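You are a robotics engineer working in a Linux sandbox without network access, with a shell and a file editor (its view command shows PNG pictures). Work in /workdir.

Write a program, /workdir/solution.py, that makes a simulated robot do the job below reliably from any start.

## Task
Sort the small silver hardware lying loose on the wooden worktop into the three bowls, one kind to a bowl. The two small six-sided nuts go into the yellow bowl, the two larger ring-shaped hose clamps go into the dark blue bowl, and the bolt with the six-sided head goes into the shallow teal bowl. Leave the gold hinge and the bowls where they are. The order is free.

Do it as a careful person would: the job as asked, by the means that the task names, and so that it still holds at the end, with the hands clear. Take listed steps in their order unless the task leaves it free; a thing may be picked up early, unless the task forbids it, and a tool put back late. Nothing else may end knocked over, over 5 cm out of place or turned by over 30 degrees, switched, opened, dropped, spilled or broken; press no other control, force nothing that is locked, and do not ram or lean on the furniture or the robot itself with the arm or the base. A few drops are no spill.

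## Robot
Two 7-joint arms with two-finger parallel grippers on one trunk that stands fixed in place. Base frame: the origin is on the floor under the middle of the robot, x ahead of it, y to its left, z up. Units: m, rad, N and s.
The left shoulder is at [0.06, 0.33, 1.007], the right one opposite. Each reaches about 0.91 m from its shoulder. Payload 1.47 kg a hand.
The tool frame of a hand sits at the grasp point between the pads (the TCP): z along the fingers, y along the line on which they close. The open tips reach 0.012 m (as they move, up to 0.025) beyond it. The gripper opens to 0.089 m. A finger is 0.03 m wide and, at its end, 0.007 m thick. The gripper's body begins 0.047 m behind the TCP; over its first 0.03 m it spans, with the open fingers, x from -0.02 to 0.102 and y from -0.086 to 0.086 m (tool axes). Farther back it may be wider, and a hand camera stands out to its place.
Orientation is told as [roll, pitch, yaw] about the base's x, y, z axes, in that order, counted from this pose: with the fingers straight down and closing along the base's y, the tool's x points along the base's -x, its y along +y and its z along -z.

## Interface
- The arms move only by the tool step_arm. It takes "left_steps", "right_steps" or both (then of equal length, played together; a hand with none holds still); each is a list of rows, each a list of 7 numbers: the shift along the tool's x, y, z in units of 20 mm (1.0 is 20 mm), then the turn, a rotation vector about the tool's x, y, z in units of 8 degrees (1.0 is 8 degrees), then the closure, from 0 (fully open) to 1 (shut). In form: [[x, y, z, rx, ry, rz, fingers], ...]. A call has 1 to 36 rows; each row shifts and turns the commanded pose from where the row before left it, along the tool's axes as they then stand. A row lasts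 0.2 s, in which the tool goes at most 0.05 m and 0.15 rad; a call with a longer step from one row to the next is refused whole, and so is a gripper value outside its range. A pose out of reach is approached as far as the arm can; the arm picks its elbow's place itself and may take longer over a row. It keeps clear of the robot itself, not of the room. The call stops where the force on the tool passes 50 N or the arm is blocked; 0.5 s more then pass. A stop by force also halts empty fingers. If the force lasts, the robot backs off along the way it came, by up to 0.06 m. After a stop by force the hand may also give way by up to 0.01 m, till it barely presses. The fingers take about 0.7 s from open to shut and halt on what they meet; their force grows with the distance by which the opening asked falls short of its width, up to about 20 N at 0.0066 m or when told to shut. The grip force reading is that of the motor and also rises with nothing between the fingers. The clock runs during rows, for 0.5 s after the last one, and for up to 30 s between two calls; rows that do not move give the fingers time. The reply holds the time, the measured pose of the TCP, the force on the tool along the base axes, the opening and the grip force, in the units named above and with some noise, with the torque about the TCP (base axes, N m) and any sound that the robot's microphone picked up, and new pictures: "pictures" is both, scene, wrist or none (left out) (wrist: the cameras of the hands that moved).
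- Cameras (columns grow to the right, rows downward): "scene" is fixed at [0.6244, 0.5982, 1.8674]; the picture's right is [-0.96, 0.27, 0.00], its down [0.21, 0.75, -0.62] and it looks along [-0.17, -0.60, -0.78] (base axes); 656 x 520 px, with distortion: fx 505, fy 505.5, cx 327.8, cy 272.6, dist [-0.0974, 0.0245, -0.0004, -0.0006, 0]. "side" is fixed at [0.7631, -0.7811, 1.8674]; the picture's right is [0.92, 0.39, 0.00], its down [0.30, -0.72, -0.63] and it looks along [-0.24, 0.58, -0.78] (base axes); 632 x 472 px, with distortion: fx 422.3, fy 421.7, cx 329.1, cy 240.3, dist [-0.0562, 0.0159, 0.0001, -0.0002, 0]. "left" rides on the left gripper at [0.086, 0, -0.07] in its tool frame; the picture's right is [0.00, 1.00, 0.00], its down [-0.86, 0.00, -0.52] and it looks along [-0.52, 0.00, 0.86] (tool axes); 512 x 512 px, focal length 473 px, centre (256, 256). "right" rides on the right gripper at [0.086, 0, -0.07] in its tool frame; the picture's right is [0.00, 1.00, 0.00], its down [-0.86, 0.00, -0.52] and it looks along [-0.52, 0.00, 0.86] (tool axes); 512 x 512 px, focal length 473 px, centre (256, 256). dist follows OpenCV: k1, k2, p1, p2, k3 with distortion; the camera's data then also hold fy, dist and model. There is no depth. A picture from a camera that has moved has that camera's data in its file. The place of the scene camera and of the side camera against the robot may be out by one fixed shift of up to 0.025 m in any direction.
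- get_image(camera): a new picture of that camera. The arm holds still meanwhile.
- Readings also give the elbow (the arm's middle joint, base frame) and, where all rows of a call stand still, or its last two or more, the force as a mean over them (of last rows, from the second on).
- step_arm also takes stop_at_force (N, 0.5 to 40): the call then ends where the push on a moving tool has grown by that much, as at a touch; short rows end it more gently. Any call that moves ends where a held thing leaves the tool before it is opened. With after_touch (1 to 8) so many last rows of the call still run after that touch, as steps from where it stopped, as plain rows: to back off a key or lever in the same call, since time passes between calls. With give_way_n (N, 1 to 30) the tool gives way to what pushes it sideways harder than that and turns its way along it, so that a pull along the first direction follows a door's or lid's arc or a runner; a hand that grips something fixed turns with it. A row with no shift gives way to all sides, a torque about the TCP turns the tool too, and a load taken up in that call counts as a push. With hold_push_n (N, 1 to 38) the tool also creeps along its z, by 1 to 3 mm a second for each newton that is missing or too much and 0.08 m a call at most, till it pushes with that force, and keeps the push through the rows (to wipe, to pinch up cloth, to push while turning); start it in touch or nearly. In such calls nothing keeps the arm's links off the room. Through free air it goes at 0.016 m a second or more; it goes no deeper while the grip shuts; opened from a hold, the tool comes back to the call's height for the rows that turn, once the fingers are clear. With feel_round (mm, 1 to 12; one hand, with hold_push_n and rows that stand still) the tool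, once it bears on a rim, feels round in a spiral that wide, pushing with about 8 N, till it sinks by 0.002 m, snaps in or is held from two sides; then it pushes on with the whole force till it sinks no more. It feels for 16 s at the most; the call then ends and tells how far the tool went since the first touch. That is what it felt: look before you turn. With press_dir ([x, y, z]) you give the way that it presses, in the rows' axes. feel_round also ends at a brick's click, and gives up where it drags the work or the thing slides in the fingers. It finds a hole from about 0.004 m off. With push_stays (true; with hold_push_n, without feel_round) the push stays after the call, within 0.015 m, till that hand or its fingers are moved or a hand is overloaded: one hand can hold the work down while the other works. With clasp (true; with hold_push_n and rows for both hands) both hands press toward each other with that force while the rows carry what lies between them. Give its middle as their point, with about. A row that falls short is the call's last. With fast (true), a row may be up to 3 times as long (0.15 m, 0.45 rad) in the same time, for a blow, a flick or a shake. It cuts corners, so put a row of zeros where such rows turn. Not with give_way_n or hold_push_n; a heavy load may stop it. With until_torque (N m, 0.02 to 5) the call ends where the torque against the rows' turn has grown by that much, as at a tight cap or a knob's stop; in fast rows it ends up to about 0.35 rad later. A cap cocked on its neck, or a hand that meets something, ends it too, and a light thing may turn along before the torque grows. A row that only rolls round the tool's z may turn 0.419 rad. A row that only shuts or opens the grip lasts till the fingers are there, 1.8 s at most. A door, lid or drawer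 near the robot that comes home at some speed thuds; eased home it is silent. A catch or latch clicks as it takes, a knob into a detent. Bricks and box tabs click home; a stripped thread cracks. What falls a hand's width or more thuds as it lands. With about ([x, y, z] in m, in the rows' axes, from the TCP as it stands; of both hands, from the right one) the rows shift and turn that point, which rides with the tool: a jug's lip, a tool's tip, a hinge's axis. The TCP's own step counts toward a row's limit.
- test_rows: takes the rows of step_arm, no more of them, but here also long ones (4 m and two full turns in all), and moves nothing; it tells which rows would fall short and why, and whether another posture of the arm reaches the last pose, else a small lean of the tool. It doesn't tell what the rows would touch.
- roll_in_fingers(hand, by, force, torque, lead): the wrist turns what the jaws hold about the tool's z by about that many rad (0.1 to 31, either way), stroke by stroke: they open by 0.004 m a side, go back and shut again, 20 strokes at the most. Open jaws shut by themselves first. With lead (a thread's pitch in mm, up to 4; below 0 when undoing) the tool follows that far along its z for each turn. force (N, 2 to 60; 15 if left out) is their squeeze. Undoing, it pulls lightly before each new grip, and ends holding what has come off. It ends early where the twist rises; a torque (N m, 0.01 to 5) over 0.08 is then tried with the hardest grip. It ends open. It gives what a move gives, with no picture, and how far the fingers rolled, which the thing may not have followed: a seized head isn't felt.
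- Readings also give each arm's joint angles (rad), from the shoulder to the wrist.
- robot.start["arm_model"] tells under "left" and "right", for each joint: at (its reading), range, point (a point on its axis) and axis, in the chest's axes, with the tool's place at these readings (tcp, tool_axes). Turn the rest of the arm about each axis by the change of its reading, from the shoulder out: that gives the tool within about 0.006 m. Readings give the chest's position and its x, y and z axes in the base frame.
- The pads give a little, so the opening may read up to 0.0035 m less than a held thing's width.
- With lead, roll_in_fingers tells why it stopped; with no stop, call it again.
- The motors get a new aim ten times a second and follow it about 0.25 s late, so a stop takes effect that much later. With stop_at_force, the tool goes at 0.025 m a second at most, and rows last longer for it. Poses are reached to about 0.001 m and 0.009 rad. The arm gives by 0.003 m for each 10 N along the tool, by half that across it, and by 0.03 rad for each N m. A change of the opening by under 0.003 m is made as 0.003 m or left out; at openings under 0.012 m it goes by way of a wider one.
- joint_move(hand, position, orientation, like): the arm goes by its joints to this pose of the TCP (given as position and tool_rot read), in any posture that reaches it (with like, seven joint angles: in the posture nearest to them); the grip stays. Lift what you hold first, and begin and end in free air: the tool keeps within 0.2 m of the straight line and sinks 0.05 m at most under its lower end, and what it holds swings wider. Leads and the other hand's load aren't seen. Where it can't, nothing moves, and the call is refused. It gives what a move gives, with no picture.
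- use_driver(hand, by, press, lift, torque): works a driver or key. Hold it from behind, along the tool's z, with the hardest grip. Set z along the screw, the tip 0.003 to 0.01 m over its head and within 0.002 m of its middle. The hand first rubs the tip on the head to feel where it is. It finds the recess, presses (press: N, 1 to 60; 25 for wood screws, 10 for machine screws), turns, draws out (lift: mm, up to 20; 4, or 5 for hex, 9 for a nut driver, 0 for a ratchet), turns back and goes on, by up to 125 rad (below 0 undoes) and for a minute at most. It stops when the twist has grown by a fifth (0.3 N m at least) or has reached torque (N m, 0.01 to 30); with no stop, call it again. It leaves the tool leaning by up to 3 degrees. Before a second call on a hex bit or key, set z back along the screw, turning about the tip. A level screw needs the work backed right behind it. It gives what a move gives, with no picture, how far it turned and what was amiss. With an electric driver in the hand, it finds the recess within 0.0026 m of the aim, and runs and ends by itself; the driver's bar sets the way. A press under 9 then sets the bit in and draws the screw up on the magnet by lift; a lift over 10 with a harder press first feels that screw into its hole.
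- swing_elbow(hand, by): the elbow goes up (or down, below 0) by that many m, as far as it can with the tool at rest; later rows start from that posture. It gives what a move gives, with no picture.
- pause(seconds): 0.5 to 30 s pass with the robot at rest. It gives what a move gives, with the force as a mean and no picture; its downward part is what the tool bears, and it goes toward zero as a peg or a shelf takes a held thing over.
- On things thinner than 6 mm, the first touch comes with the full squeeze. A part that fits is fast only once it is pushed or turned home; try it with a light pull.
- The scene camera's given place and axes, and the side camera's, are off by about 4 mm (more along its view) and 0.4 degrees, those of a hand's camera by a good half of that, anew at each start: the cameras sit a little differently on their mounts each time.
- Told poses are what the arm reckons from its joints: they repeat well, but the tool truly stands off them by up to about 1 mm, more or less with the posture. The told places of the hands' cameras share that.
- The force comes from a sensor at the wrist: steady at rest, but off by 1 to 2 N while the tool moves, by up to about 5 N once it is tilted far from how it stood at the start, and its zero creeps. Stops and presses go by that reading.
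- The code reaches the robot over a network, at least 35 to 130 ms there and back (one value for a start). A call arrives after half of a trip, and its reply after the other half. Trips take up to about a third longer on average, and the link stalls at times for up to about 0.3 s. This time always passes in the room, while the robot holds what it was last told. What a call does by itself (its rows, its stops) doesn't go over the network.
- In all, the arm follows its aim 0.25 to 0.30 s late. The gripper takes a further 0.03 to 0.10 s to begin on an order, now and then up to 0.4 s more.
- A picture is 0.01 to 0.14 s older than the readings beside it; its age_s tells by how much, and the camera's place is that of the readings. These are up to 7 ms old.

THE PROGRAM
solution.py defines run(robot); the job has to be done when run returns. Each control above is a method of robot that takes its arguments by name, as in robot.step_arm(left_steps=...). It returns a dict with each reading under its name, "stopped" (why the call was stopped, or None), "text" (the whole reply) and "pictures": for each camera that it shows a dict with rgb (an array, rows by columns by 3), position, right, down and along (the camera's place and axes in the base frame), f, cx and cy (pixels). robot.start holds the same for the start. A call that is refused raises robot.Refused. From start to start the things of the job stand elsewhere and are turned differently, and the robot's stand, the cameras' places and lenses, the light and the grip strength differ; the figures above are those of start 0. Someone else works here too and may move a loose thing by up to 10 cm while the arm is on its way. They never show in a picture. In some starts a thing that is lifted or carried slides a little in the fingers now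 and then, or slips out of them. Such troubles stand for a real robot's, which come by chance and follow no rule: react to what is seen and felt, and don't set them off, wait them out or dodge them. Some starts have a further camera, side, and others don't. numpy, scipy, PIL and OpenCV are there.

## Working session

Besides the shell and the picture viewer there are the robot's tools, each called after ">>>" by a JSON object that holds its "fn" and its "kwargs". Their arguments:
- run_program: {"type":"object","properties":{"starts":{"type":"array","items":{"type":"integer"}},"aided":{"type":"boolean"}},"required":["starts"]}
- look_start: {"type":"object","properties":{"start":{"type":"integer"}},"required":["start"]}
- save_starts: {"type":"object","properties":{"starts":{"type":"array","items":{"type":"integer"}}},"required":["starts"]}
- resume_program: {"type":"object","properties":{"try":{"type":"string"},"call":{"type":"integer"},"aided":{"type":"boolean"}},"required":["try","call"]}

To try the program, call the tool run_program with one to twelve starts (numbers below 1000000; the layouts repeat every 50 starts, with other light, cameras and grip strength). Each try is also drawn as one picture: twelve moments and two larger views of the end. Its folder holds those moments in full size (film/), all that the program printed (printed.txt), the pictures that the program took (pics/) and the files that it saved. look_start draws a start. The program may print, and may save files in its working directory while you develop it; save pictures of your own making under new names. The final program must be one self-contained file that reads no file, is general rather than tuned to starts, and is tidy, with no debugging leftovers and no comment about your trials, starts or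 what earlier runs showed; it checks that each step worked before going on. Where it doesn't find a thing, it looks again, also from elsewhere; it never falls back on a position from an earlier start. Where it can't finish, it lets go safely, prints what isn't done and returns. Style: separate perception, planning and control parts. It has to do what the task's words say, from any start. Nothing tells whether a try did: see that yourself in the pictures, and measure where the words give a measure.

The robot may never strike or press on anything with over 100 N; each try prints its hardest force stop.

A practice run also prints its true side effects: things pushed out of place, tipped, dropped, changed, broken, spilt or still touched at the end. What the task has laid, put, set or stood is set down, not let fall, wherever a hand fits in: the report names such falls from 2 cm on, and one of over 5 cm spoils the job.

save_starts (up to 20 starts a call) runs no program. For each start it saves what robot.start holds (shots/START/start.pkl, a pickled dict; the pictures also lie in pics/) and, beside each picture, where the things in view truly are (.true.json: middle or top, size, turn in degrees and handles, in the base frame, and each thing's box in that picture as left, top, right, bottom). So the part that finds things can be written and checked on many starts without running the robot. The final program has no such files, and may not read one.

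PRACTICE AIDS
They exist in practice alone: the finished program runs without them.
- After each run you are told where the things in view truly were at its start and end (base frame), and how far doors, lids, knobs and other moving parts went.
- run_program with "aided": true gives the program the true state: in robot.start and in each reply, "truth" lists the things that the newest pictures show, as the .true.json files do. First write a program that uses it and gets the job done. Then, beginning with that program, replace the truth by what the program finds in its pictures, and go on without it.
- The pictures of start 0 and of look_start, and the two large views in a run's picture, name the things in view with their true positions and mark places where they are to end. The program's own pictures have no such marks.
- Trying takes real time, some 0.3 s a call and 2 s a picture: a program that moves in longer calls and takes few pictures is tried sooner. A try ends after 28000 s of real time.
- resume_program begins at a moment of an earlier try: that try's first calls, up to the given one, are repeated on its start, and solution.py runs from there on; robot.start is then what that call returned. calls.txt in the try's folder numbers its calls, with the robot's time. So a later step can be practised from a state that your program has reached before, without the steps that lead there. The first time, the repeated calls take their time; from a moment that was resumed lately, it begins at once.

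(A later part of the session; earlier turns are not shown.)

```bash
cd /workdir/runs; cat 007_start1/log.txt | cut -c1-260
```

```text
3 survey PIC [('nut', [0.625, 0.264, 0.945], 41.0, 0), ('bowl', [0.53, 0.108, 0.975], 0.0, 0), ('nut', [0.562, -0.505, 0.945], -100.0, 0), ('clamp', [0.673, 0.168, 0.946], -135.0, 0), ('bowl', [0.501, -0.137, 0.975], -8.0, 0), ('clamp', [0.759, -0.359, 0.946],
18 survey PIC [('applicator', [0.97, 0.72, 0.968], -90.0, 0)]
   SURVEY 12.5 0.9399 0.382 {'yellow': [0.533, 0.108], 'blue': [0.5, -0.136], 'teal': [0.76, -0.002]} [('nut0', [0.6275, 0.2642], 42, 0.84, None), ('nut0', [0.5598, -0.5042], 21, 0.81, None), ('clamp1', [0.679, 0.1721], 225, 0.78, None), ('clamp1', [0.7522, -0
   CHOOSE 7.0 ('right', [('nut0', [0.5598, -0.5042], 21, 0.81, None)], 'yellow')
30 56.6 line_up/travel r 12 p [0.5599, -0.5041, 1.0513] w 0.0372 F [0.1, 0.0, 0.1] q [0.7, 0.4, -1.2, 1.6, 0.4, 1.4, -0.4] ez 1.272 
31 line_up/sight PIC []
   SEEN 0.2 [('nut0', [0.5604, -0.5051], 21, 0.91, None)] {'yellow': [0.533, 0.108], 'blue': [0.5, -0.136], 'teal': [0.76, -0.002]}
32 57.7 line_up r 1 p [0.5597, -0.5055, 1.0513] w 0.0372 F [0.2, 0.1, -0.1] q [0.6, 0.4, -1.2, 1.6, 0.4, 1.4, -0.4] ez 1.2719 
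33 60.5 line_up/creep r 11 p [0.5607, -0.5061, 0.999] w 0.0372 F [0.1, 0.3, 0.2] q [0.7, 0.4, -1.2, 1.7, 0.4, 1.3, -0.5] ez 1.2681 
34 line_up/sight PIC [('nut', [0.611, -0.496, 0.945], -89.0, 0)]
   SEEN 0.1 [('nut0', [0.5777, -0.5013], 24, 0.89, None)] {'yellow': [0.533, 0.108], 'blue': [0.5, -0.136], 'teal': [0.76, -0.002]}
35 61.9 line_up r 3 p [0.561, -0.5047, 1.0513] w 0.0372 F [0.5, 0.1, -0.2] q [0.6, 0.4, -1.2, 1.6, 0.4, 1.4, -0.4] ez 1.2721 
36 63.1 line_up/travel r 3 p [0.5601, -0.5057, 1.0518] w 0.0372 F [0.3, 0.2, 0.2] q [0.6, 0.4, -1.2, 1.6, 0.4, 1.4, -0.4] ez 1.272 
37 line_up/sight PIC [('nut', [0.633, -0.492, 0.945], -89.0, 0)]
   SEEN 0.2 [] {'yellow': [0.533, 0.108], 'blue': [0.5, -0.136], 'teal': [0.76, -0.002]}
38 65.6 look_at/travel r 8 p [0.5352, -0.4976, 1.1968] w 0.0887 F [0.0, 0.5, -0.3] q [0.8, -0.4, -0.8, 1.8, -0.5, 1.1, 0.3] ez 1.286 
39 look_at PIC []
   SEEN 0.3 [('nut0', [0.6302, -0.4899], 30, 0.76, None)] {'yellow': [0.533, 0.108], 'blue': [0.5, -0.136], 'teal': [0.76, -0.002]}
PRINT Mishap: the nut is not where it was.
   CHOOSE 5.7 ('right', [('nut0', [0.6302, -0.4899], 30, 0.76, None)], 'yellow')
40 74.7 line_up/travel r 10 p [0.6302, -0.4902, 1.0509] w 0.0372 F [0.3, 0.3, 0.0] q [0.4, 0.6, -1.0, 1.2, 0.5, 1.6, -0.6] ez 1.231 
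41 line_up/sight PIC []
   SEEN 0.2 [('nut0', [0.6319, -0.4908], 30, 0.91, None)] {'yellow': [0.533, 0.108], 'blue': [0.5, -0.136], 'teal': [0.76, -0.002]}
42 75.7 line_up r 1 p [0.6323, -0.4898, 1.0514] w 0.0372 F [0.6, 0.1, -0.1] q [0.4, 0.6, -1.0, 1.2, 0.5, 1.6, -0.5] ez 1.2301 
43 78.5 line_up/creep r 11 p [0.6319, -0.4911, 0.9988] w 0.0372 F [0.4, 0.2, -0.2] q [0.4, 0.6, -1.0, 1.4, 0.5, 1.4, -0.6] ez 1.2279 
44 line_up/sight PIC []
   SEEN 0.1 [('nut0', [0.6319, -0.4908], 30, 0.86, None)] {'yellow': [0.533, 0.108], 'blue': [0.5, -0.136], 'teal': [0.76, -0.002]}
   GRASP 0.4 {'at': [0.6319, -0.4908, 0.9661], 'lean': [0.0, 0.0], 'spin': -0.0, 'op': 0.037, 'cost': 0.03}
45 80.5 pick/touch_down/creep r 6 p [0.6319, -0.491, 0.9698] w 0.0372 F [0.5, 0.0, 0.0] q [0.4, 0.6, -1.0, 1.4, 0.5, 1.4, -0.6] ez 1.226 
46 82.6 pick/touch_down/creep r 14 p [0.6324, -0.491, 0.9643] w 0.0372 F [0.7, 0.2, 0.7] q [0.4, 0.6, -1.0, 1.5, 0.5, 1.3, -0.6] ez 1.2252 stopped in row 8 (right hand): TOUCH
   TOUCH 0.0002
47 83.4 pick r 1 p [0.6311, -0.4908, 0.9662] w 0.0372 F [0.4, 0.4, -0.4] q [0.4, 0.6, -1.0, 1.5, 0.5, 1.3, -0.6] ez 1.2282 
48 84.8 pick/set_fingers r 2 p [0.6321, -0.4908, 0.9657] w 0.0192 F [0.5, 0.0, -0.1] q [0.4, 0.6, -1.0, 1.5, 0.5, 1.3, -0.6] ez 1.2271 
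49 86.6 pick r 6 p [0.6317, -0.49, 1.0513] w 0.0192 F [0.7, 0.2, -0.5] q [0.3, 0.6, -1.0, 1.2, 0.5, 1.6, -0.5] ez 1.2321 
   RELEASE 0.2 {'at': [0.5566, 0.1315, 0.9701], 'lean': [0.0, 0.0], 'spin': 0.75, 'op': 0.033, 'cost': 0.06}
50 93.4 put/travel r 28 p [0.5558, 0.1314, 1.0517] w 0.0192 F [0.0, -0.2, -0.2] q [1.0, 0.8, -0.7, 0.8, 0.5, 1.5, -0.2] ez 1.1887 
51 put PIC [('nut', [0.558, 0.134, 1.03], -47.0, 8)]
   SEEN 0.2 [] {'yellow': [0.533, 0.108], 'blue': [0.5, -0.136], 'teal': [0.76, -0.002]}
   RELEASE 0.2 {'at': [0.5566, 0.1315, 0.9701], 'lean': [0.0, 0.0], 'spin': 0.75, 'op': 0.033, 'cost': 0.06}
52 94.7 put/set_down r 1 p [0.557, 0.1314, 1.0558] w 0.0192 F [0.1, 0.2, -0.2] q [1.0, 0.8, -0.6, 0.8, 0.5, 1.5, -0.2] ez 1.186 
53 98.7 put/set_down/touch_down/creep r 17 p [0.5567, 0.1308, 0.9757] w 0.0192 F [0.7, 0.0, -0.2] q [1.0, 0.9, -0.6, 0.8, 0.5, 1.6, -0.2] ez 1.1521 
54 100.6 put/set_down/touch_down/creep r 14 p [0.5567, 0.1305, 0.9721] w 0.0192 F [-0.2, 0.1, 0.1] q [1.0, 0.9, -0.6, 0.8, 0.5, 1.6, -0.2] ez 1.1529 stopped in row 7 (right hand): TOUCH
   TOUCH 0.002
55 put/set_down PIC [('nut', [0.557, 0.131, 0.95], -47.0, 0)]
56 101.5 put/set_down r 1 p [0.5569, 0.1303, 0.9726] w 0.0192 F [0.2, 0.4, -0.5] q [1.0, 0.9, -0.6, 0.8, 0.5, 1.6, -0.2] ez 1.1529 
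57 102.9 put/set_down/set_fingers r 2 p [0.557, 0.1303, 0.9725] w 0.0333 F [0.7, 0.4, -0.2] q [1.0, 0.9, -0.6, 0.7, 0.5, 1.6, -0.2] ez 1.15 
58 104.7 put/set_down r 6 p [0.5556, 0.1321, 1.0555] w 0.0333 F [0.5, 0.6, 0.0] q [1.0, 0.8, -0.6, 0.8, 0.4, 1.5, -0.2] ez 1.1901 
59 105.8 put/set_fingers r 2 p [0.5555, 0.1321, 1.0555] w 0.06 F [0.4, 0.2, -0.3] q [1.0, 0.8, -0.6, 0.8, 0.4, 1.5, -0.2] ez 1.1901 
60 put PIC [('nut', [0.557, 0.131, 0.949], -47.0, 0)]
   SEEN 0.3 [('nut0', [0.5559, 0.1319], 15, 0.8, 'yellow')] {'yellow': [0.533, 0.108], 'blue': [0.5, -0.136], 'teal': [0.76, -0.002]}
   CHOOSE 9.4 ('right', [('bolt2', [0.5729, -0.3085], 69, 0.69, None)], 'teal')
61 121.3 line_up/travel r 21 p [0.5709, -0.3176, 1.0518] w 0.0352 F [0.7, 0.1, -0.2] q [0.8, 0.2, -0.9, 1.7, 0.1, 1.4, -1.3] ez 1.291 
62 line_up/sight PIC []
   SEEN 0.2 [('bolt2', [0.5733, -0.31], 66, 0.66, None)] {'yellow': [0.533, 0.108], 'blue': [0.5, -0.136], 'teal': [0.76, -0.002]}
63 122.5 line_up r 1 p [0.5685, -0.3197, 1.0503] w 0.0348 F [0.3, 0.0, 0.0] q [0.8, 0.2, -0.9, 1.7, 0.1, 1.4, -1.2] ez 1.292 
64 125.3 line_up/creep r 11 p [0.569, -0.3208, 0.9998] w 0.0348 F [0.3, 0.2, -0.6] q [0.8, 0.2, -0.8, 1.8, 0.1, 1.2, -1.2] ez 1.2909 
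65 line_up/sight PIC []
   SEEN 0.2 [('bolt2', [0.5739, -0.3104], 66, 0.59, None)] {'yellow': [0.533, 0.108], 'blue': [0.5, -0.136], 'teal': [0.76, -0.002]}
   GRASP 0.6 {'at': [0.5688, -0.32, 0.9661], 'lean': [0.0, 0.0], 'spin': 1.15, 'op': 0.035, 'cost': 0.13}
66 127.5 pick/touch_down/creep r 7 p [0.5691, -0.3192, 0.9696] w 0.0352 F [0.6, 0.0, -0.3] q [0.8, 0.2, -0.8, 1.9, 0.2, 1.2, -1.2] ez 1.2881 
67 129.4 pick/touch_down/creep r 13 p [0.5689, -0.3198, 0.9643] w 0.0348 F [0.0, 0.4, 0.0] q [0.8, 0.2, -0.9, 1.9, 0.2, 1.1, -1.3] ez 1.2869 stopped in row 7 (right hand): TOUCH
   TOUCH 0.0
68 130.2 pick r 1 p [0.569, -0.3197, 0.9664] w 0.0352 F [0.4, 0.0, -0.2] q [0.8, 0.2, -0.9, 1.9, 0.2, 1.1, -1.3] ez 1.2869 
69 131.6 pick/set_fingers r 2 p [0.569, -0.3196, 0.9667] w 0.016 F [0.6, -0.1, 0.5] q [0.8, 0.2, -0.9, 1.9, 0.2, 1.1, -1.3] ez 1.2881 
70 133.5 pick r 6 p [0.5688, -0.3204, 1.0515] w 0.016 F [-0.1, 0.1, -0.5] q [0.8, 0.2, -0.9, 1.7, 0.1, 1.4, -1.2] ez 1.2909 
   RELEASE 0.1 {'at': [0.7495, -0.0069, 0.9727], 'lean': [0.34, 0.16], 'spin': 0.44, 'op': 0.031, 'cost': 0.37}
71 138.4 put/travel r 16 p [0.7318, -0.0145, 1.0543] w 0.016 F [0.6, 0.4, -0.3] q [0.8, 0.8, -0.7, 0.8, 0.6, 1.2, -0.2] ez 1.1759 
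72 put PIC [('bolt', [0.747, -0.007, 1.042], 24.0, 21)]
   SEEN 0.2 [] {'yellow': [0.533, 0.108], 'blue': [0.5, -0.136], 'teal': [0.76, -0.002]}
   RELEASE 0.1 {'at': [0.7495, -0.0069, 0.9727], 'lean': [0.34, 0.16], 'spin': 0.44, 'op': 0.031, 'cost': 0.37}
73 139.6 put/set_down r 1 p [0.7328, -0.0146, 1.0544] w 0.016 F [0.6, 0.2, -0.2] q [0.8, 0.8, -0.7, 0.8, 0.6, 1.2, -0.2] ez 1.173 
74 143.4 put/set_down/touch_down/creep r 16 p [0.7495, -0.007, 0.9766] w 0.016 F [0.5, 0.0, -0.8] q [0.8, 0.9, -0.7, 0.9, 0.6, 1.1, -0.2] ez 1.1528 
75 145.5 put/set_down/touch_down/creep r 12 p [0.7495, -0.0068, 0.9726] w 0.016 F [0.2, 0.4, 0.5] q [0.8, 0.9, -0.7, 0.9, 0.6, 1.1, -0.2] ez 1.1551 stopped in row 8 (right hand): TOUCH
   TOUCH -0.0001
76 put/set_down PIC [('bolt', [0.765, 0.0, 0.961], 23.0, 21)]
77 146.3 put/set_down r 1 p [0.7495, -0.0069, 0.9731] w 0.016 F [-0.2, 0.4, -0.3] q [0.8, 0.9, -0.7, 0.9, 0.6, 1.1, -0.2] ez 1.1551 
78 147.5 put/set_down/set_fingers r 2 p [0.7492, -0.0069, 0.9733] w 0.03 F [0.3, 0.4, -0.2] q [0.8, 0.9, -0.7, 0.9, 0.6, 1.1, -0.2] ez 1.154 
79 149.5 put/set_down r 6 p [0.7332, -0.0149, 1.054] w 0.03 F [0.6, 0.1, 0.0] q [0.7, 0.8, -0.7, 0.8, 0.6, 1.2, -0.2] ez 1.1761 
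80 150.9 put/set_fingers r 2 p [0.7332, -0.0149, 1.054] w 0.06 F [0.5, 0.3, -0.2] q [0.7, 0.8, -0.7, 0.8, 0.6, 1.2, -0.2] ez 1.1761 
81 put PIC [('bolt', [0.77, 0.003, 0.953], 24.0, 1)]
   SEEN 0.2 [('bolt2', [0.7683, 0.0029], 24, 0.67, 'teal')] {'yellow': [0.533, 0.108], 'blue': [0.5, -0.136], 'teal': [0.76, -0.002]}
   CHOOSE 8.4 ('right', [('clamp1', [0.7522, -0.3556], 330, 0.75, None)], 'blue')
82 163.7 line_up/travel r 16 p [0.7504, -0.3539, 1.0523] w 0.054 F [0.2, 0.3, -0.7] q [0.3, 0.9, -0.8, 0.7, 0.6, 1.5, 0.3] ez 1.172 
83 line_up/sight PIC []
   SEEN 0.1 [('clamp1', [0.7538, -0.3562], 333, 0.96, None)] {'yellow': [0.533, 0.108], 'blue': [0.5, -0.136], 'teal': [0.76, -0.002]}
84 164.7 line_up r 1 p [0.7503, -0.3547, 1.0506] w 0.054 F [0.4, 0.0, 0.0] q [0.3, 0.8, -0.8, 0.8, 0.6, 1.5, 0.2] ez 1.1741 
85 167.7 line_up/creep r 11 p [0.7528, -0.3558, 1.0008] w 0.054 F [0.9, 0.2, -0.3] q [0.2, 1.0, -0.7, 0.6, 0.6, 1.6, 0.3] ez 1.1389 
86 line_up/sight PIC []
   SEEN 0.1 [('clamp1', [0.7538, -0.3573], 333, 0.92, None)] {'yellow': [0.533, 0.108], 'blue': [0.5, -0.136], 'teal': [0.76, -0.002]}
   GRASP 0.5 {'at': [0.754, -0.3563, 0.9664], 'lean': [0.07, -0.03], 'spin': -0.47, 'op': 0.054, 'cost': 0.14}
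87 169.9 pick/touch_down/creep r 7 p [0.7543, -0.3561, 0.9682] w 0.054 F [0.0, 0.0, -0.1] q [0.3, 1.0, -0.8, 0.8, 0.6, 1.5, 0.2] ez 1.1451 
88 172.1 pick/touch_down/creep r 13 p [0.754, -0.3565, 0.9633] w 0.054 F [0.1, 0.2, 0.0] q [0.3, 1.0, -0.8, 0.8, 0.6, 1.5, 0.2] ez 1.1459 stopped in row 8 (right hand): TOUCH
   TOUCH 0.0004
89 172.9 pick r 1 p [0.754, -0.3557, 0.9662] w 0.054 F [0.3, -0.1, -0.8] q [0.3, 1.0, -0.8, 0.8, 0.6, 1.5, 0.2] ez 1.1461 
90 174.3 pick/set_fingers r 2 p [0.7539, -0.3561, 0.9664] w 0.0352 F [0.3, 0.2, -0.8] q [0.3, 1.0, -0.8, 0.8, 0.6, 1.5, 0.2] ez 1.1469 
91 176.1 pick r 6 p [0.7507, -0.3541, 1.0516] w 0.0352 F [0.4, 0.1, -0.7] q [0.3, 0.9, -0.8, 0.7, 0.6, 1.5, 0.2] ez 1.17 
   RELEASE 1.6 {'at': [0.5194, -0.1167, 0.9729], 'lean': [0.15, 0.17], 'spin': 0.84, 'op': 0.05, 'cost': 0.4}
92 181.7 put/travel r 16 p [0.5125, -0.1243, 1.0558] w 0.0352 F [0.2, 0.2, -0.4] q [1.1, -0.1, -0.7, 2.0, 0.0, 1.1, -0.4] ez 1.303 
93 put PIC [('clamp', [0.519, -0.118, 1.037], 47.0, 9)]
   SEEN 0.2 [] {'yellow': [0.533, 0.108], 'blue': [0.5, -0.136], 'teal': [0.76, -0.002]}
   RELEASE 1.5 {'at': [0.5194, -0.1167, 0.9729], 'lean': [0.15, 0.17], 'spin': 0.84, 'op': 0.05, 'cost': 0.4}
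94 184.2 put/set_down r 1 p [0.513, -0.1247, 1.057] w 0.0352 F [0.4, 0.2, 0.2] q [1.1, -0.1, -0.7, 2.0, 0.0, 1.1, -0.4] ez 1.3031 
95 188.0 put/set_down/touch_down/creep r 16 p [0.5194, -0.1169, 0.9766] w 0.0352 F [0.2, 0.0, -0.5] q [1.1, -0.0, -0.7, 2.1, 0.1, 0.9, -0.5] ez 1.301 
96 189.8 put/set_down/touch_down/creep r 12 p [0.5194, -0.1168, 0.9725] w 0.0352 F [0.4, 0.3, 0.1] q [1.1, -0.0, -0.7, 2.1, 0.1, 0.8, -0.5] ez 1.3009 stopped in row 6 (right hand): TOUCH
   TOUCH -0.0004
97 put/set_down PIC [('clamp', [0.526, -0.11, 0.953], 48.0, 9)]
98 190.6 put/set_down r 1 p [0.5193, -0.1169, 0.9736] w 0.0352 F [0.3, 0.5, -0.4] q [1.1, -0.0, -0.7, 2.1, 0.1, 0.8, -0.5] ez 1.3009 
99 191.8 put/set_down/set_fingers r 2 p [0.5191, -0.1167, 0.9737] w 0.0492 F [0.2, 0.6, -0.1] q [1.1, -0.0, -0.7, 2.1, 0.1, 0.8, -0.5] ez 1.3009 
100 193.6 put/set_down r 6 p [0.5116, -0.1254, 1.0571] w 0.0492 F [0.1, 0.4, -0.2] q [1.1, -0.1, -0.6, 2.0, 0.0, 1.1, -0.4] ez 1.3029 
101 194.8 put/set_fingers r 2 p [0.5119, -0.1253, 1.057] w 0.0604 F [0.1, 0.3, -0.5] q [1.1, -0.1, -0.6, 2.0, 0.0, 1.1, -0.4] ez 1.3029 
102 put PIC [('clamp', [0.526, -0.11, 0.95], 48.0, 0)]
   SEEN 0.2 [('clamp1', [0.5217, -0.1128], 51, 0.52, 'blue')] {'yellow': [0.533, 0.108], 'blue': [0.5, -0.136], 'teal': [0.76, -0.002]}
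   CHOOSE 4.8 ('left', [('nut0', [0.6275, 0.2642], 42, 0.84, None)], 'yellow')
103 204.6 take_turn/travel r 20 p [0.42, -0.4994, 1.2705] w 0.0604 F [0.6, 0.2, -0.1] q [0.6, -0.5, -0.6, 1.6, -0.4, 1.7, 0.3] ez 1.2871 
104 209.8 line_up/travel l 17 p [0.6271, 0.2658, 1.0509] w 0.0372 F [-0.1, -0.1, -0.3] q [-0.5, 0.5, 0.9, 1.4, -0.4, 1.5, 0.5] ez 1.255 
105 line_up/sight PIC []
   SEEN 0.1 [('nut0', [0.6266, 0.2637], 42, 0.91, None)] {'yellow': [0.533, 0.108], 'blue': [0.5, -0.136], 'teal': [0.76, -0.002]}
106 210.8 line_up l 1 p [0.6267, 0.2636, 1.0509] w 0.0372 F [-0.3, 0.0, -0.3] q [-0.5, 0.5, 0.9, 1.4, -0.4, 1.5, 0.5] ez 1.255 
107 213.6 line_up/creep l 11 p [0.6267, 0.2635, 1.0002] w 0.0372 F [0.1, 0.1, -0.2] q [-0.6, 0.5, 0.9, 1.5, -0.4, 1.3, 0.6] ez 1.254 
108 line_up/sight PIC []
   SEEN 0.1 [('nut0', [0.6266, 0.2643], 42, 0.86, None)] {'yellow': [0.533, 0.108], 'blue': [0.5, -0.136], 'teal': [0.76, -0.002]}
   GRASP 0.4 {'at': [0.6266, 0.2637, 0.9661], 'lean': [0.0, 0.0], 'spin': 0.21, 'op': 0.037, 'cost': 0.03}
109 215.8 pick/touch_down/creep l 7 p [0.6272, 0.2638, 0.9695] w 0.0372 F [-0.1, 0.0, -0.1] q [-0.6, 0.5, 0.9, 1.6, -0.4, 1.3, 0.6] ez 1.2519 
110 218.0 pick/touch_down/creep l 13 p [0.627, 0.2635, 0.9643] w 0.0372 F [-0.4, 0.1, 0.4] q [-0.6, 0.5, 0.9, 1.6, -0.4, 1.3, 0.6] ez 1.2501 stopped in row 8 (left hand): TOUCH
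   TOUCH 0.0002
111 218.9 pick l 1 p [0.6264, 0.2637, 0.9666] w 0.0372 F [-0.1, 0.0, -0.1] q [-0.6, 0.5, 0.9, 1.6, -0.4, 1.3, 0.6] ez 1.251 
112 220.3 pick/set_fingers l 2 p [0.6264, 0.2637, 0.9666] w 0.0192 F [-0.2, 0.1, -0.3] q [-0.6, 0.5, 0.9, 1.6, -0.4, 1.3, 0.6] ez 1.251 
113 222.1 pick l 6 p [0.6265, 0.2647, 1.0503] w 0.0192 F [-0.4, 0.2, -0.4] q [-0.5, 0.5, 0.9, 1.4, -0.3, 1.5, 0.5] ez 1.2559 
   RELEASE 0.5 {'at': [0.5013, 0.1167, 0.9701], 'lean': [0.0, -0.0], 'spin': -0.45, 'op': 0.033, 'cost': 0.27}
114 225.2 put/travel l 10 p [0.5005, 0.1165, 1.0557] w 0.0192 F [-0.3, 0.2, -0.5] q [-0.7, 0.1, 1.2, 1.7, -0.1, 1.4, 0.1] ez 1.297 
115 put PIC [('nut', [0.5, 0.117, 1.035], 4.0, 0)]
   SEEN 0.1 [('nut0', [0.5582, 0.132], 15, 0.73, 'yellow')] {'yellow': [0.533, 0.108], 'blue': [0.5, -0.136], 'teal': [0.76, -0.002]}
   RELEASE 0.5 {'at': [0.5013, 0.1167, 0.9701], 'lean': [0.0, -0.0], 'spin': -0.45, 'op': 0.033, 'cost': 0.27}
116 226.7 put/set_down l 1 p [0.5018, 0.1168, 1.0549] w 0.0192 F [-0.3, 0.0, -0.5] q [-0.7, 0.1, 1.2, 1.7, -0.1, 1.4, 0.1] ez 1.297 
117 230.5 put/set_down/touch_down/creep l 16 p [0.5021, 0.1165, 0.9743] w 0.0192 F [-0.3, 0.0, -0.3] q [-0.7, 0.2, 1.2, 1.9, -0.2, 1.1, 0.1] ez 1.2929 
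118 232.2 put/set_down/touch_down/creep l 12 p [0.5021, 0.1163, 0.9705] w 0.0192 F [-0.3, 0.0, 0.1] q [-0.7, 0.2, 1.2, 1.9, -0.2, 1.1, 0.1] ez 1.292 stopped in row 6 (left hand): TOUCH
   TOUCH 0.0004
119 put/set_down PIC [('nut', [0.501, 0.117, 0.95], 4.0, 0)]
120 233.1 put/set_down l 1 p [0.5019, 0.1162, 0.9715] w 0.0192 F [-0.3, 0.1, -0.4] q [-0.7, 0.2, 1.2, 1.9, -0.2, 1.1, 0.1] ez 1.293 
121 234.3 put/set_down/set_fingers l 2 p [0.5019, 0.1164, 0.9714] w 0.0333 F [-0.3, 0.0, -0.3] q [-0.7, 0.2, 1.2, 1.9, -0.2, 1.1, 0.1] ez 1.292 
122 236.2 put/set_down l 6 p [0.5008, 0.1173, 1.0558] w 0.0333 F [-0.3, 0.1, -0.2] q [-0.7, 0.1, 1.2, 1.7, -0.1, 1.4, 0.1] ez 1.2968 
123 237.6 put/set_fingers l 2 p [0.5007, 0.1169, 1.0557] w 0.06 F [-0.3, 0.1, -0.2] q [-0.7, 0.1, 1.2, 1.7, -0.1, 1.4, 0.1] ez 1.2971 
124 put PIC [('nut', [0.501, 0.117, 0.949], 4.0, 0)]
   SEEN 0.2 [('nut0', [0.5582, 0.1312], 15, 0.75, 'yellow'), ('nut0', [0.5026, 0.1172], 6, 0.69, 'yellow')] {'yellow': [0.533, 0.108], 'blue': [0.5, -0.136], 'teal': [0.76, -0.002]}
   CHOOSE 2.9 ('left', [('clamp1', [0.679, 0.1721], 225, 0.78, None)], 'blue')
125 245.1 line_up/travel l 18 p [0.6829, 0.1793, 1.0517] w 0.0553 F [-0.5, 0.0, -0.2] q [-0.1, 0.8, 0.7, 0.8, -0.3, 1.7, 1.5] ez 1.182 
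126 line_up/sight PIC []
   SEEN 0.3 [('clamp1', [0.6772, 0.1706], 222, 0.35, None)] {'yellow': [0.533, 0.108], 'blue': [0.5, -0.136], 'teal': [0.762, 0.006]}
127 246.6 line_up l 1 p [0.6807, 0.1784, 1.0516] w 0.0553 F [-0.2, 0.0, -0.3] q [-0.1, 0.8, 0.7, 0.8, -0.3, 1.7, 1.4] ez 1.1909 
128 249.5 line_up/creep l 11 p [0.6784, 0.1738, 1.0009] w 0.0553 F [-0.2, 0.1, -0.1] q [-0.2, 0.8, 0.7, 1.0, -0.3, 1.6, 1.4] ez 1.189 
129 line_up/sight PIC []
   SEEN 0.2 [('clamp1', [0.6772, 0.1698], 222, 0.37, None)] {'yellow': [0.533, 0.108], 'blue': [0.5, -0.136], 'teal': [0.762, 0.006]}
   GRASP 0.9 {'at': [0.6772, 0.1714, 0.9673], 'lean': [-0.07, -0.13], 'spin': 1.05, 'op': 0.055, 'cost': 0.65}
130 251.8 pick/touch_down/creep l 7 p [0.6768, 0.1709, 0.969] w 0.0547 F [-0.1, 0.3, 0.0] q [-0.2, 0.8, 0.7, 1.1, -0.3, 1.5, 1.5] ez 1.19 
131 253.9 pick/touch_down/creep l 13 p [0.6775, 0.1704, 0.9636] w 0.0553 F [-0.5, 0.1, 0.7] q [-0.2, 0.8, 0.7, 1.1, -0.3, 1.4, 1.5] ez 1.1899 stopped in row 8 (left hand): TOUCH
   TOUCH -0.0001
132 254.7 pick l 1 p [0.6773, 0.1716, 0.9667] w 0.0553 F [-0.3, 0.1, -0.2] q [-0.2, 0.8, 0.7, 1.1, -0.3, 1.4, 1.5] ez 1.1921 
133 256.1 pick/set_fingers l 2 p [0.6774, 0.1715, 0.967] w 0.0376 F [-0.4, 0.1, -0.2] q [-0.2, 0.8, 0.7, 1.1, -0.3, 1.4, 1.5] ez 1.1921 
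134 258.0 pick l 6 p [0.6804, 0.1781, 1.0522] w 0.0 F [-0.4, 0.2, 0.0] q [-0.1, 0.8, 0.7, 0.8, -0.3, 1.7, 1.4] ez 1.191 stopped in row 6 (left hand): the held thing left the tool; the commanded pose is now the measured one
135 262.3 look_at/travel l 18 p [0.6553, 0.184, 1.1969] w 0.0887 F [-0.1, 0.0, -0.4] q [-0.7, 0.2, 1.0, 1.4, -0.3, 1.1, 0.1] ez 1.2881 
136 look_at PIC [('clamp', [0.685, 0.213, 0.946], 149.0, 0)]
   SEEN 0.3 [('nut0', [0.5589, 0.1311], 15, 0.72, 'yellow'), ('clamp1', [0.6913, 0.2108], 150, 0.62, None), ('nut0', [0.5037, 0.1163], 6, 0.61, 'yellow'), ('bolt2', [0.7719, 0.0051], 27, 0.44, 'teal')] {'yellow': [0.533, 0.108], 'blue': [0.5, -0.136], 'teal': 
PRINT Mishap: the left arm did not get there (stopped in row 6 (left hand): the held thing left the tool; the commanded pose is now the measured one).
   CHOOSE 4.2 ('left', [('clamp1', [0.6913, 0.2108], 150, 0.62, None)], 'blue')
137 269.9 line_up/travel l 9 p [0.6903, 0.2113, 1.0503] w 0.0536 F [-0.2, 0.0, -0.3] q [-0.2, 0.8, 0.8, 0.8, -0.6, 1.7, -0.1] ez 1.1831 
138 line_up/sight PIC []
   SEEN 0.1 [('clamp1', [0.6912, 0.211], 150, 0.83, None)] {'yellow': [0.533, 0.108], 'blue': [0.5, -0.136], 'teal': [0.762, 0.006]}
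139 270.9 line_up l 1 p [0.6903, 0.2113, 1.0503] w 0.0536 F [-0.2, 0.1, -0.1] q [-0.2, 0.8, 0.8, 0.8, -0.6, 1.7, -0.1] ez 1.184 
140 273.7 line_up/creep l 11 p [0.6901, 0.2112, 1.0006] w 0.0536 F [-0.4, 0.0, -0.1] q [-0.3, 0.8, 0.9, 1.0, -0.6, 1.5, -0.1] ez 1.1911 
141 line_up/sight PIC []
   SEEN 0.1 [('clamp1', [0.6897, 0.2114], 153, 0.84, None)] {'yellow': [0.533, 0.108], 'blue': [0.5, -0.136], 'teal': [0.762, 0.006]}
   GRASP 0.3 {'at': [0.6904, 0.2115, 0.9654], 'lean': [0.0, 0.0], 'spin': -0.52, 'op': 0.054, 'cost': 0.03}
142 275.9 pick/touch_down/creep l 7 p [0.6906, 0.2124, 0.9667] w 0.0536 F [-0.4, -0.2, 0.1] q [-0.3, 0.8, 0.9, 1.1, -0.6, 1.5, -0.1] ez 1.1898 
143 277.8 pick/touch_down/creep l 13 p [0.6907, 0.2121, 0.9623] w 0.054 F [-0.3, -0.4, 0.5] q [-0.3, 0.8, 0.9, 1.2, -0.6, 1.4, -0.1] ez 1.1899 stopped in row 7 (left hand): TOUCH
   TOUCH 0.0004
144 278.6 pick l 1 p [0.6896, 0.211, 0.9651] w 0.0536 F [-0.3, 0.1, 0.0] q [-0.3, 0.8, 0.9, 1.2, -0.6, 1.4, -0.1] ez 1.1911 
145 280.0 pick/set_fingers l 2 p [0.6895, 0.2111, 0.9649] w 0.0352 F [-0.4, 0.0, -0.1] q [-0.3, 0.8, 0.9, 1.2, -0.6, 1.4, -0.1] ez 1.1911 
146 281.8 pick l 6 p [0.6909, 0.2115, 1.0496] w 0.0352 F [-0.1, 0.0, -0.3] q [-0.1, 0.8, 0.8, 0.8, -0.6, 1.7, -0.1] ez 1.1819 
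   RELEASE 1.5 {'at': [0.4917, -0.165, 0.9744], 'lean': [-0.04, -0.22], 'spin': -1.76, 'op': 0.05, 'cost': 0.79}
147 287.9 put/travel l 19 p [0.4934, -0.1542, 1.0622] w 0.0352 F [-0.4, -0.1, 0.1] q [0.2, 0.8, 1.1, 1.1, -0.6, 1.5, -0.7] ez 1.2 
148 put PIC [('clamp', [0.494, -0.153, 1.043], 79.0, 14)]
   SEEN 0.2 [] {'yellow': [0.533, 0.108], 'blue': [0.5, -0.136], 'teal': [0.762, 0.006]}
   RELEASE 1.5 {'at': [0.4917, -0.165, 0.9744], 'lean': [-0.04, -0.22], 'spin': -1.76, 'op': 0.05, 'cost': 0.79}
149 290.4 put/set_down l 1 p [0.4946, -0.1541, 1.0569] w 0.0352 F [-0.4, -0.1, 0.2] q [0.2, 0.8, 1.1, 1.1, -0.6, 1.5, -0.7] ez 1.1979 
150 294.2 put/set_down/touch_down/creep l 16 p [0.4903, -0.1646, 0.9793] w 0.0352 F [-0.5, -0.1, 0.1] q [0.1, 0.8, 1.1, 1.3, -0.6, 1.3, -0.6] ez 1.186 
151 295.9 put/set_down/touch_down/creep l 13 p [0.4903, -0.1644, 0.9745] w 0.0352 F [-0.3, 0.5, 0.8] q [0.1, 0.8, 1.1, 1.3, -0.6, 1.3, -0.6] ez 1.1853 stopped in row 6 (left hand): TOUCH
   TOUCH 0.0001
152 put/set_down PIC [('clamp', [0.491, -0.164, 0.955], 80.0, 13)]
153 296.8 put/set_down l 1 p [0.4897, -0.1649, 0.9758] w 0.0352 F [-0.5, -0.2, 0.1] q [0.1, 0.8, 1.1, 1.3, -0.6, 1.3, -0.6] ez 1.1861 
154 298.0 put/set_down/set_fingers l 2 p [0.491, -0.165, 0.9756] w 0.0492 F [-0.3, 0.0, 0.1] q [0.1, 0.8, 1.1, 1.3, -0.6, 1.3, -0.6] ez 1.1861 
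155 299.8 put/set_down l 6 p [0.4937, -0.1538, 1.0578] w 0.0492 F [-0.3, -0.1, -0.2] q [0.2, 0.8, 1.1, 1.1, -0.6, 1.5, -0.7] ez 1.199 
156 301.0 put/set_fingers l 2 p [0.4937, -0.1538, 1.0576] w 0.0604 F [-0.3, -0.1, 0.0] q [0.2, 0.8, 1.1, 1.1, -0.6, 1.5, -0.7] ez 1.199 
157 put PIC [('clamp', [0.491, -0.166, 0.95], 79.0, 0)]
   SEEN 0.3 [('clamp1', [0.4913, -0.1707], 81, 0.59, 'blue'), ('clamp1', [0.5236, -0.113], 51, 0.48, 'blue')] {'yellow': [0.533, 0.108], 'blue': [0.5, -0.136], 'teal': [0.762, 0.006]}
   CHOOSE 0.0 None
158 305.7 check_bowls/look_at/travel l 18 p [0.5075, 0.1203, 1.1361] w 0.0887 F [-0.5, -0.1, -0.2] q [-1.6, 0.5, 2.3, 2.0, -0.6, 1.0, 0.4] ez 1.2761 
159 check_bowls/look_at PIC []
   SEEN 0.2 [('nut0', [0.5583, 0.1317], 15, 0.78, 'yellow'), ('nut0', [0.5022, 0.1169], 6, 0.67, 'yellow')] {'yellow': [0.533, 0.108], 'blue': [0.5, -0.136], 'teal': [0.762, 0.006]}
160 310.4 check_bowls/take_turn/travel l 19 p [0.4214, 0.5007, 1.2694] w 0.0887 F [-0.2, -0.1, 0.1] q [-2.1, 0.7, 2.4, 1.5, -0.7, 1.8, 0.5] ez 1.26 
161 313.9 check_bowls/take_turn/untwist l 0 p [0.4213, 0.5008, 1.2699] w 0.0887 F [-0.5, -0.2, 0.2] q [-0.4, -0.3, -0.0, 1.6, -0.0, 1.6, 0.0] ez 1.3009 
162 318.4 check_bowls/look_at/travel r 18 p [0.4739, -0.1475, 1.1368] w 0.0887 F [0.4, 0.2, -0.2] q [0.9, -0.5, -0.4, 2.2, -0.3, 1.0, 0.2] ez 1.2868 
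163 check_bowls/look_at PIC []
   SEEN 0.4 [('clamp1', [0.4886, -0.1701], 81, 0.57, 'blue'), ('clamp1', [0.521, -0.1129], 51, 0.52, 'blue')] {'yellow': [0.533, 0.108], 'blue': [0.5, -0.136], 'teal': [0.762, 0.006]}
164 322.5 check_bowls/look_at/travel r 14 p [0.7276, -0.0093, 1.1354] w 0.0887 F [0.6, -0.1, -0.2] q [0.7, 0.6, -0.5, 1.0, 0.4, 1.1, -0.2] ez 1.2172 
165 check_bowls/look_at PIC []
   SEEN 0.2 [('bolt2', [0.7678, 0.0044], 24, 0.65, 'teal')] {'yellow': [0.533, 0.108], 'blue': [0.5, -0.136], 'teal': [0.758, -0.001]}
166 328.8 take_turn/travel r 26 p [0.4186, -0.4991, 1.2703] w 0.0887 F [0.3, 0.8, -0.3] q [0.6, -0.5, -0.6, 1.6, -0.4, 1.7, 0.3] ez 1.2848 
PRINT Done: all parts lie in their bowls.
```

View /workdir/runs/007_start1/film.png

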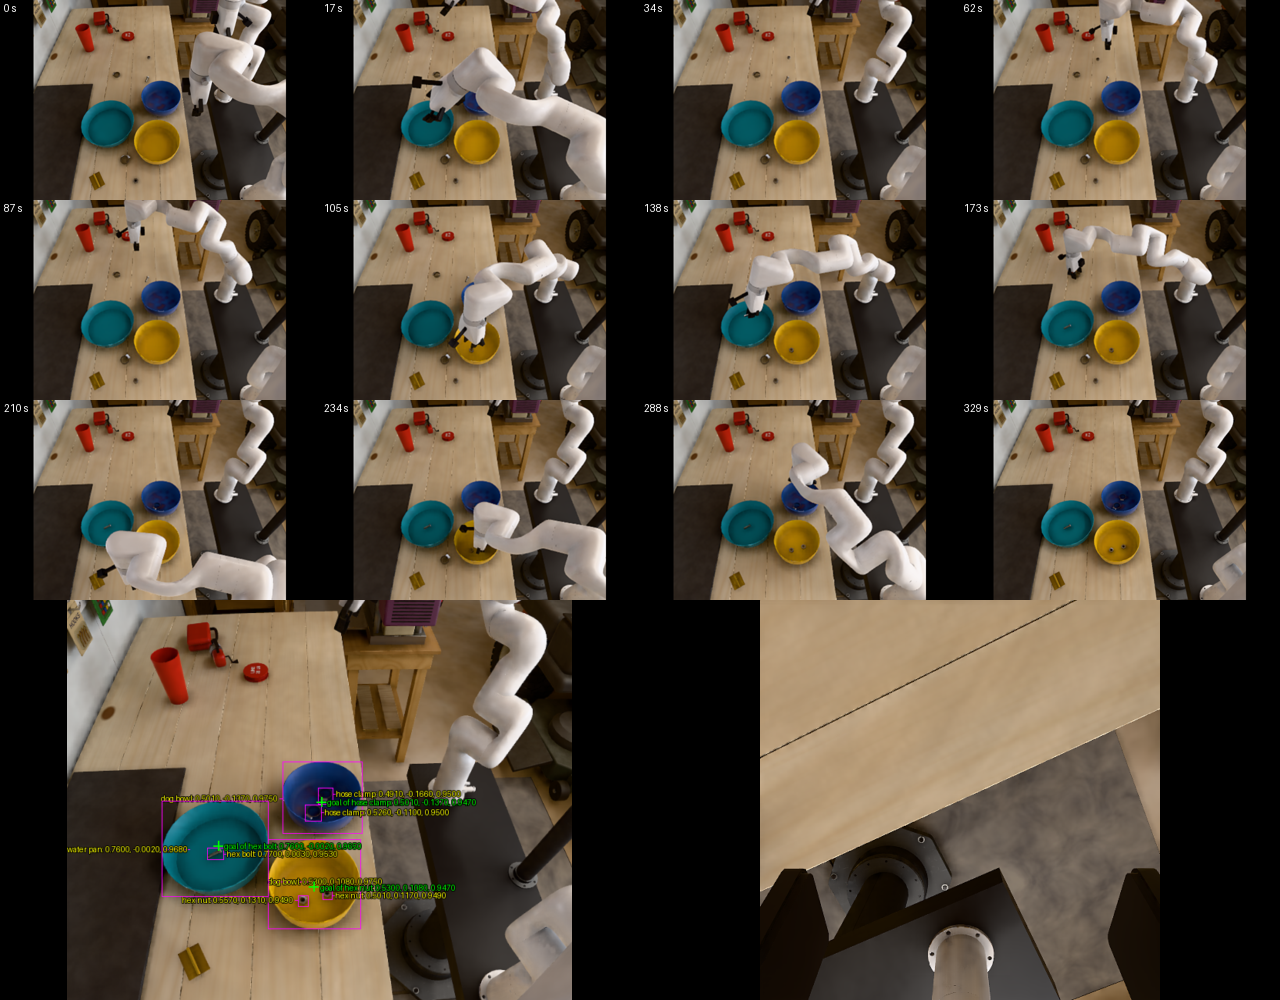

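```bash
cd /workdir/runs; grep -n -B14 -A8 "fell short" 007_start3/log.txt | cut -c1-330; echo; grep -B7 -A6 "left the tool; the commanded pose is now the measured one$" 007_start3/log.txt | cut -c1-330
```

```text
110-102 191.3 pick r 1 p [0.6628, -0.1937, 0.9678] w 0.0356 F [-0.4, 0.1, 0.5] q [2.5, -0.9, -1.9, 1.4, -0.7, 1.3, 0.9] ez 1.188 
111-103 192.5 pick/set_fingers r 2 p [0.6624, -0.1936, 0.9678] w 0.0158 F [-0.3, 0.3, 0.1] q [2.5, -0.9, -1.9, 1.4, -0.7, 1.3, 0.9] ez 1.188 
112-104 194.3 pick r 6 p [0.6599, -0.2001, 1.0531] w 0.0158 F [-0.3, 0.5, -0.3] q [2.6, -0.8, -1.8, 1.2, -0.7, 1.6, 0.8] ez 1.203 
113-   RELEASE 0.1 {'at': [0.7501, -0.0338, 0.9744], 'lean': [0.28, 0.12], 'spin': 0.41, 'op': 0.031, 'cost': 0.32}
114-105 197.0 put/travel r 10 p [0.733, -0.048, 1.065] w 0.0158 F [-0.1, 0.9, -0.7] q [3.1, -1.1, -1.6, 0.8, -1.3, 1.6, 0.4] ez 1.139 
115-106 200.0 put_back/travel r 10 p [0.7323, -0.2407, 1.0549] w 0.0158 F [-0.2, 0.2, -0.2] q [2.8, -1.1, -1.6, 0.7, -1.3, 1.8, 0.3] ez 1.146 
116-107 204.2 put_back/touch_down/creep r 17 p [0.7333, -0.2414, 0.9741] w 0.0158 F [-0.1, 0.2, 0.1] q [2.9, -1.2, -1.7, 0.7, -1.3, 1.8, 0.3] ez 1.113 
117-108 206.8 put_back/touch_down/creep r 13 p [0.7328, -0.2399, 0.9672] w 0.0158 F [-0.2, 0.6, 0.9] q [2.9, -1.2, -1.7, 0.7, -1.3, 1.8, 0.3] ez 1.1122 stopped in row 10 (right hand): TOUCH
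118-   TOUCH -0.0023
119-109 208.0 put_back/set_fingers r 2 p [0.7328, -0.2399, 0.9672] w 0.0299 F [-0.2, 0.3, 0.1] q [2.9, -1.2, -1.7, 0.7, -1.3, 1.8, 0.3] ez 1.1122 
120-110 209.8 put_back r 6 p [0.7332, -0.2407, 1.0542] w 0.0299 F [-0.1, 0.1, -0.1] q [2.8, -1.1, -1.6, 0.7, -1.2, 1.8, 0.3] ez 1.1459 
121-111 212.1 look_at/travel r 8 p [0.7069, -0.2441, 1.1974] w 0.0889 F [-0.2, 0.4, 0.1] q [2.5, -0.9, -1.4, 1.1, -1.2, 1.6, 0.5] ez 1.2022 
122-112 look_at PIC [('bolt', [0.746, -0.238, 0.949], 7.0, 1)]
123-   SEEN 0.3 [('bolt2', [0.7454, -0.2375], 9, 0.52, None)] {'yellow': [0.474, 0.114], 'blue': [0.481, -0.175], 'teal': [0.76, -0.03]}
124:PRINT Mishap: the right arm did not get there (it fell short).
125-   CHOOSE 2.3 ('right', [('bolt2', [0.7454, -0.2375], 9, 0.52, None)], 'teal')
126-113 217.4 line_up/travel r 8 p [0.7353, -0.2394, 1.0514] w 0.0349 F [-0.3, 0.4, 0.1] q [2.8, -1.1, -1.6, 0.8, -1.2, 1.8, 0.3] ez 1.1481 
127-114 line_up/sight PIC []
128-   SEEN 0.1 [('bolt2', [0.7454, -0.2379], 6, 0.52, None)] {'yellow': [0.474, 0.114], 'blue': [0.481, -0.175], 'teal': [0.76, -0.03]}
129-115 218.6 line_up r 1 p [0.7345, -0.2379, 1.0506] w 0.0349 F [-0.3, 0.4, 0.2] q [2.8, -1.1, -1.7, 0.7, -1.2, 1.8, 0.4] ez 1.1469 
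130-116 221.6 line_up/creep r 11 p [0.7328, -0.2399, 0.9989] w 0.0349 F [0.0, 0.4, 0.3] q [3.0, -1.2, -1.8, 0.4, -1.2, 1.9, 0.2] ez 1.117 
131-117 line_up/sight PIC []
132-   SEEN 0.1 [('bolt2', [0.7437, -0.2379], 6, 0.5, None)] {'yellow': [0.474, 0.114], 'blue': [0.481, -0.175], 'teal': [0.76, -0.03]}

119 226.2 pick/touch_down/creep r 14 p [0.7357, -0.2389, 0.9645] w 0.0349 F [0.0, 0.4, 0.6] q [2.9, -1.1, -1.9, 0.6, -1.1, 1.8, 0.3] ez 1.115 stopped in row 9 (right hand): TOUCH
   TOUCH 0.0003
120 227.0 pick r 1 p [0.7336, -0.2386, 0.966] w 0.0349 F [-0.4, -0.1, -0.1] q [2.9, -1.1, -1.9, 0.7, -1.1, 1.7, 0.3] ez 1.1201 
121 228.2 pick/set_fingers r 2 p [0.7338, -0.2394, 0.9656] w 0.0158 F [-0.1, 0.2, 0.1] q [2.9, -1.1, -1.9, 0.7, -1.1, 1.7, 0.3] ez 1.1201 
122 230.0 pick r 6 p [0.7345, -0.2384, 1.052] w 0.0158 F [-0.4, 0.5, -0.2] q [2.8, -1.0, -1.8, 0.8, -1.1, 1.7, 0.3] ez 1.156 
   RELEASE 0.1 {'at': [0.7508, -0.0338, 0.9722], 'lean': [0.28, 0.12], 'spin': 0.41, 'op': 0.031, 'cost': 0.3}
123 232.5 put/travel r 10 p [0.7359, -0.0726, 1.0647] w 0.0158 F [-0.1, 0.4, 0.1] q [3.1, -1.1, -1.6, 0.7, -1.3, 1.6, 0.3] ez 1.1409 
124 233.2 put_back/travel r 9 p [0.7363, -0.0736, 1.0648] w 0.0 F [-0.2, 0.3, 0.1] q [3.1, -1.1, -1.6, 0.7, -1.3, 1.6, 0.3] ez 1.1409 stopped in row 1 (right hand): the held thing left the tool; the commanded pose is now the measured one
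PRINT Mishap: the right arm did not get there (stopped in row 1 (right hand): the held thing left the tool; the commanded pose is now the measured one).
   CHOOSE 2.5 ('left', [('clamp1', [0.76, 0.3352], 321, 0.74, None)], 'blue')
125 241.5 take_turn/travel r 25 p [0.4201, -0.4999, 1.2699] w 0.0 F [-0.1, 0.3, 0.2] q [1.5, -0.9, -0.7, 1.5, -1.0, 2.1, 0.8] ez 1.2141 
126 246.5 line_up/travel l 19 p [0.7514, 0.3488, 1.0513] w 0.0547 F [0.6, -0.3, 0.0] q [-0.3, 0.8, 0.6, 0.8, -0.3, 1.4, -0.9] ez 1.1849 
127 line_up/sight PIC [('bolt', [0.779, -0.031, 0.949], 152.0, 147)]
   SEEN 0.2 [('clamp1', [0.7601, 0.3346], 321, 0.81, None)] {'yellow': [0.474, 0.114], 'blue': [0.481, -0.175], 'teal': [0.76, -0.03]}
--
   SEEN 0.1 [('clamp1', [0.7602, 0.3351], 318, 0.81, None)] {'yellow': [0.474, 0.114], 'blue': [0.481, -0.175], 'teal': [0.76, -0.03]}
   GRASP 0.5 {'at': [0.7599, 0.3354, 0.9672], 'lean': [0.08, -0.13], 'spin': -0.99, 'op': 0.055, 'cost': 0.3}
131 253.6 pick/touch_down/creep l 7 p [0.7597, 0.3348, 0.9674] w 0.0547 F [0.4, -0.5, 0.0] q [-0.3, 0.9, 0.5, 0.8, -0.3, 1.4, -0.9] ez 1.1491 
132 255.5 pick/touch_down/creep l 12 p [0.7595, 0.3346, 0.9637] w 0.0547 F [0.0, -0.8, 0.8] q [-0.3, 0.9, 0.6, 0.8, -0.3, 1.4, -0.9] ez 1.1491 stopped in row 7 (left hand): TOUCH
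   TOUCH 0.0
133 257.1 pick l 1 p [0.7602, 0.3355, 0.968] w 0.0551 F [0.4, -0.4, 0.3] q [-0.3, 0.9, 0.6, 0.8, -0.3, 1.4, -0.9] ez 1.1499 
134 258.8 pick/set_fingers l 2 p [0.7602, 0.3355, 0.968] w 0.0374 F [0.5, -0.2, 0.3] q [-0.3, 0.9, 0.6, 0.8, -0.3, 1.4, -0.9] ez 1.1499 
135 260.1 pick l 6 p [0.7567, 0.3405, 1.0247] w 0.0004 F [0.0, -0.2, -0.1] q [-0.3, 0.8, 0.6, 0.8, -0.3, 1.4, -0.9] ez 1.171 stopped in row 5 (left hand): the held thing left the tool; the commanded pose is now the measured one
136 263.7 look_at/travel l 15 p [0.731, 0.34, 1.1967] w 0.0889 F [0.4, -0.2, -0.1] q [-0.3, 0.4, 0.4, 1.1, -0.2, 1.2, 0.1] ez 1.259 
137 look_at PIC [('clamp', [0.759, 0.342, 0.946], -47.0, 0)]
   SEEN 0.2 [('clamp1', [0.7573, 0.3458], 315, 0.78, None)] {'yellow': [0.474, 0.114], 'blue': [0.481, -0.175], 'teal': [0.76, -0.03]}
PRINT Mishap: the left arm did not get there (stopped in row 5 (left hand): the held thing left the tool; the commanded pose is now the measured one).
   CHOOSE 0.7 ('left', [('clamp1', [0.7573, 0.3458], 315, 0.78, None)], 'blue')
138 267.5 line_up/travel l 9 p [0.7541, 0.347, 1.0519] w 0.0547 F [0.3, -0.2, 0.5] q [-0.2, 0.8, 0.4, 0.8, -0.3, 1.4, -0.4] ez 1.1861 
```

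```bash
cd /workdir/dev; cat v4.py v5.py; python v4.py 007_start1 n 34 37 39 126 129 136 138 141 148 152 157 163
```

```text
from common import *
import sys
# v4.py rundir [first count] : non-survey pictures
L=pickle.load(open(f'/workdir/runs/{sys.argv[1]}/log.pkl','rb'))
if len(sys.argv)>2 and sys.argv[2]=='n': L=[e for e in L if e['n'] in map(int,sys.argv[3:])]
else:
    L=[e for e in L if 'survey' not in e['tag']]
    if len(sys.argv)>2: L=L[int(sys.argv[2]):int(sys.argv[2])+int(sys.argv[3])]
ims=[]
for e in L:
    im=e['pic']['rgb'].copy(); cv2.putText(im,f"{e['n']} {e['tag'][-30:]}",(5,25),0,.8,(255,255,255),2); ims.append(im)
c=min(len(ims),6 if len(ims)>12 else 4)
sheet(ims,c,'a.png',min(1,1700/512/c))
from common import *
from sol import *
import sys,re,ast
def world_of(run):
    t=[l for l in open(f'/workdir/runs/{run}/log.txt') if 'SURVEY' in l][0]
    z,f=map(float,t.split()[2:4]); B=ast.literal_eval(t[t.index('{'):t.index('}')+1]); off=ast.literal_eval(t[t.rindex('[['):])
    return World(z,f,{c:np.array(b) for c,b in B.items()},np.zeros((0,3))),dict(zip(HANDS,map(np.array,off)))
if __name__=='__main__':
  ims=[]
  for a in sys.argv[1:]:
    run,n=a.split(':'); W,off=world_of(run)
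    e=[e for e in pickle.load(open(f'/workdir/runs/{run}/log.pkl','rb')) if e['n']==int(n)][0]
    v=View(e['pic'],off[e['cam']],e['state'][e['cam']+'_width']); G=W.grounds(v); im=v.rgb.copy(); o=im//3
    for b,g in G.items():
        pl=g&(colour_mask(v,b) if b else wood_mask(v,1.0)); o[g]=im[g]; o[pl,1]=255
        for p in blobs(v,W.level(b),g):
            cv2.circle(im,tuple(map(int,p)),4,(255,0,0),-1); q=identify(v,p,W.level(b),g); print(a,b,p.round(),q.shape.kind,SHAPES.index(q.shape),round(q.score,2),q.at.round(3))
    ims+=[im,o]
  sheet(ims,4,'a.png',.8)
```

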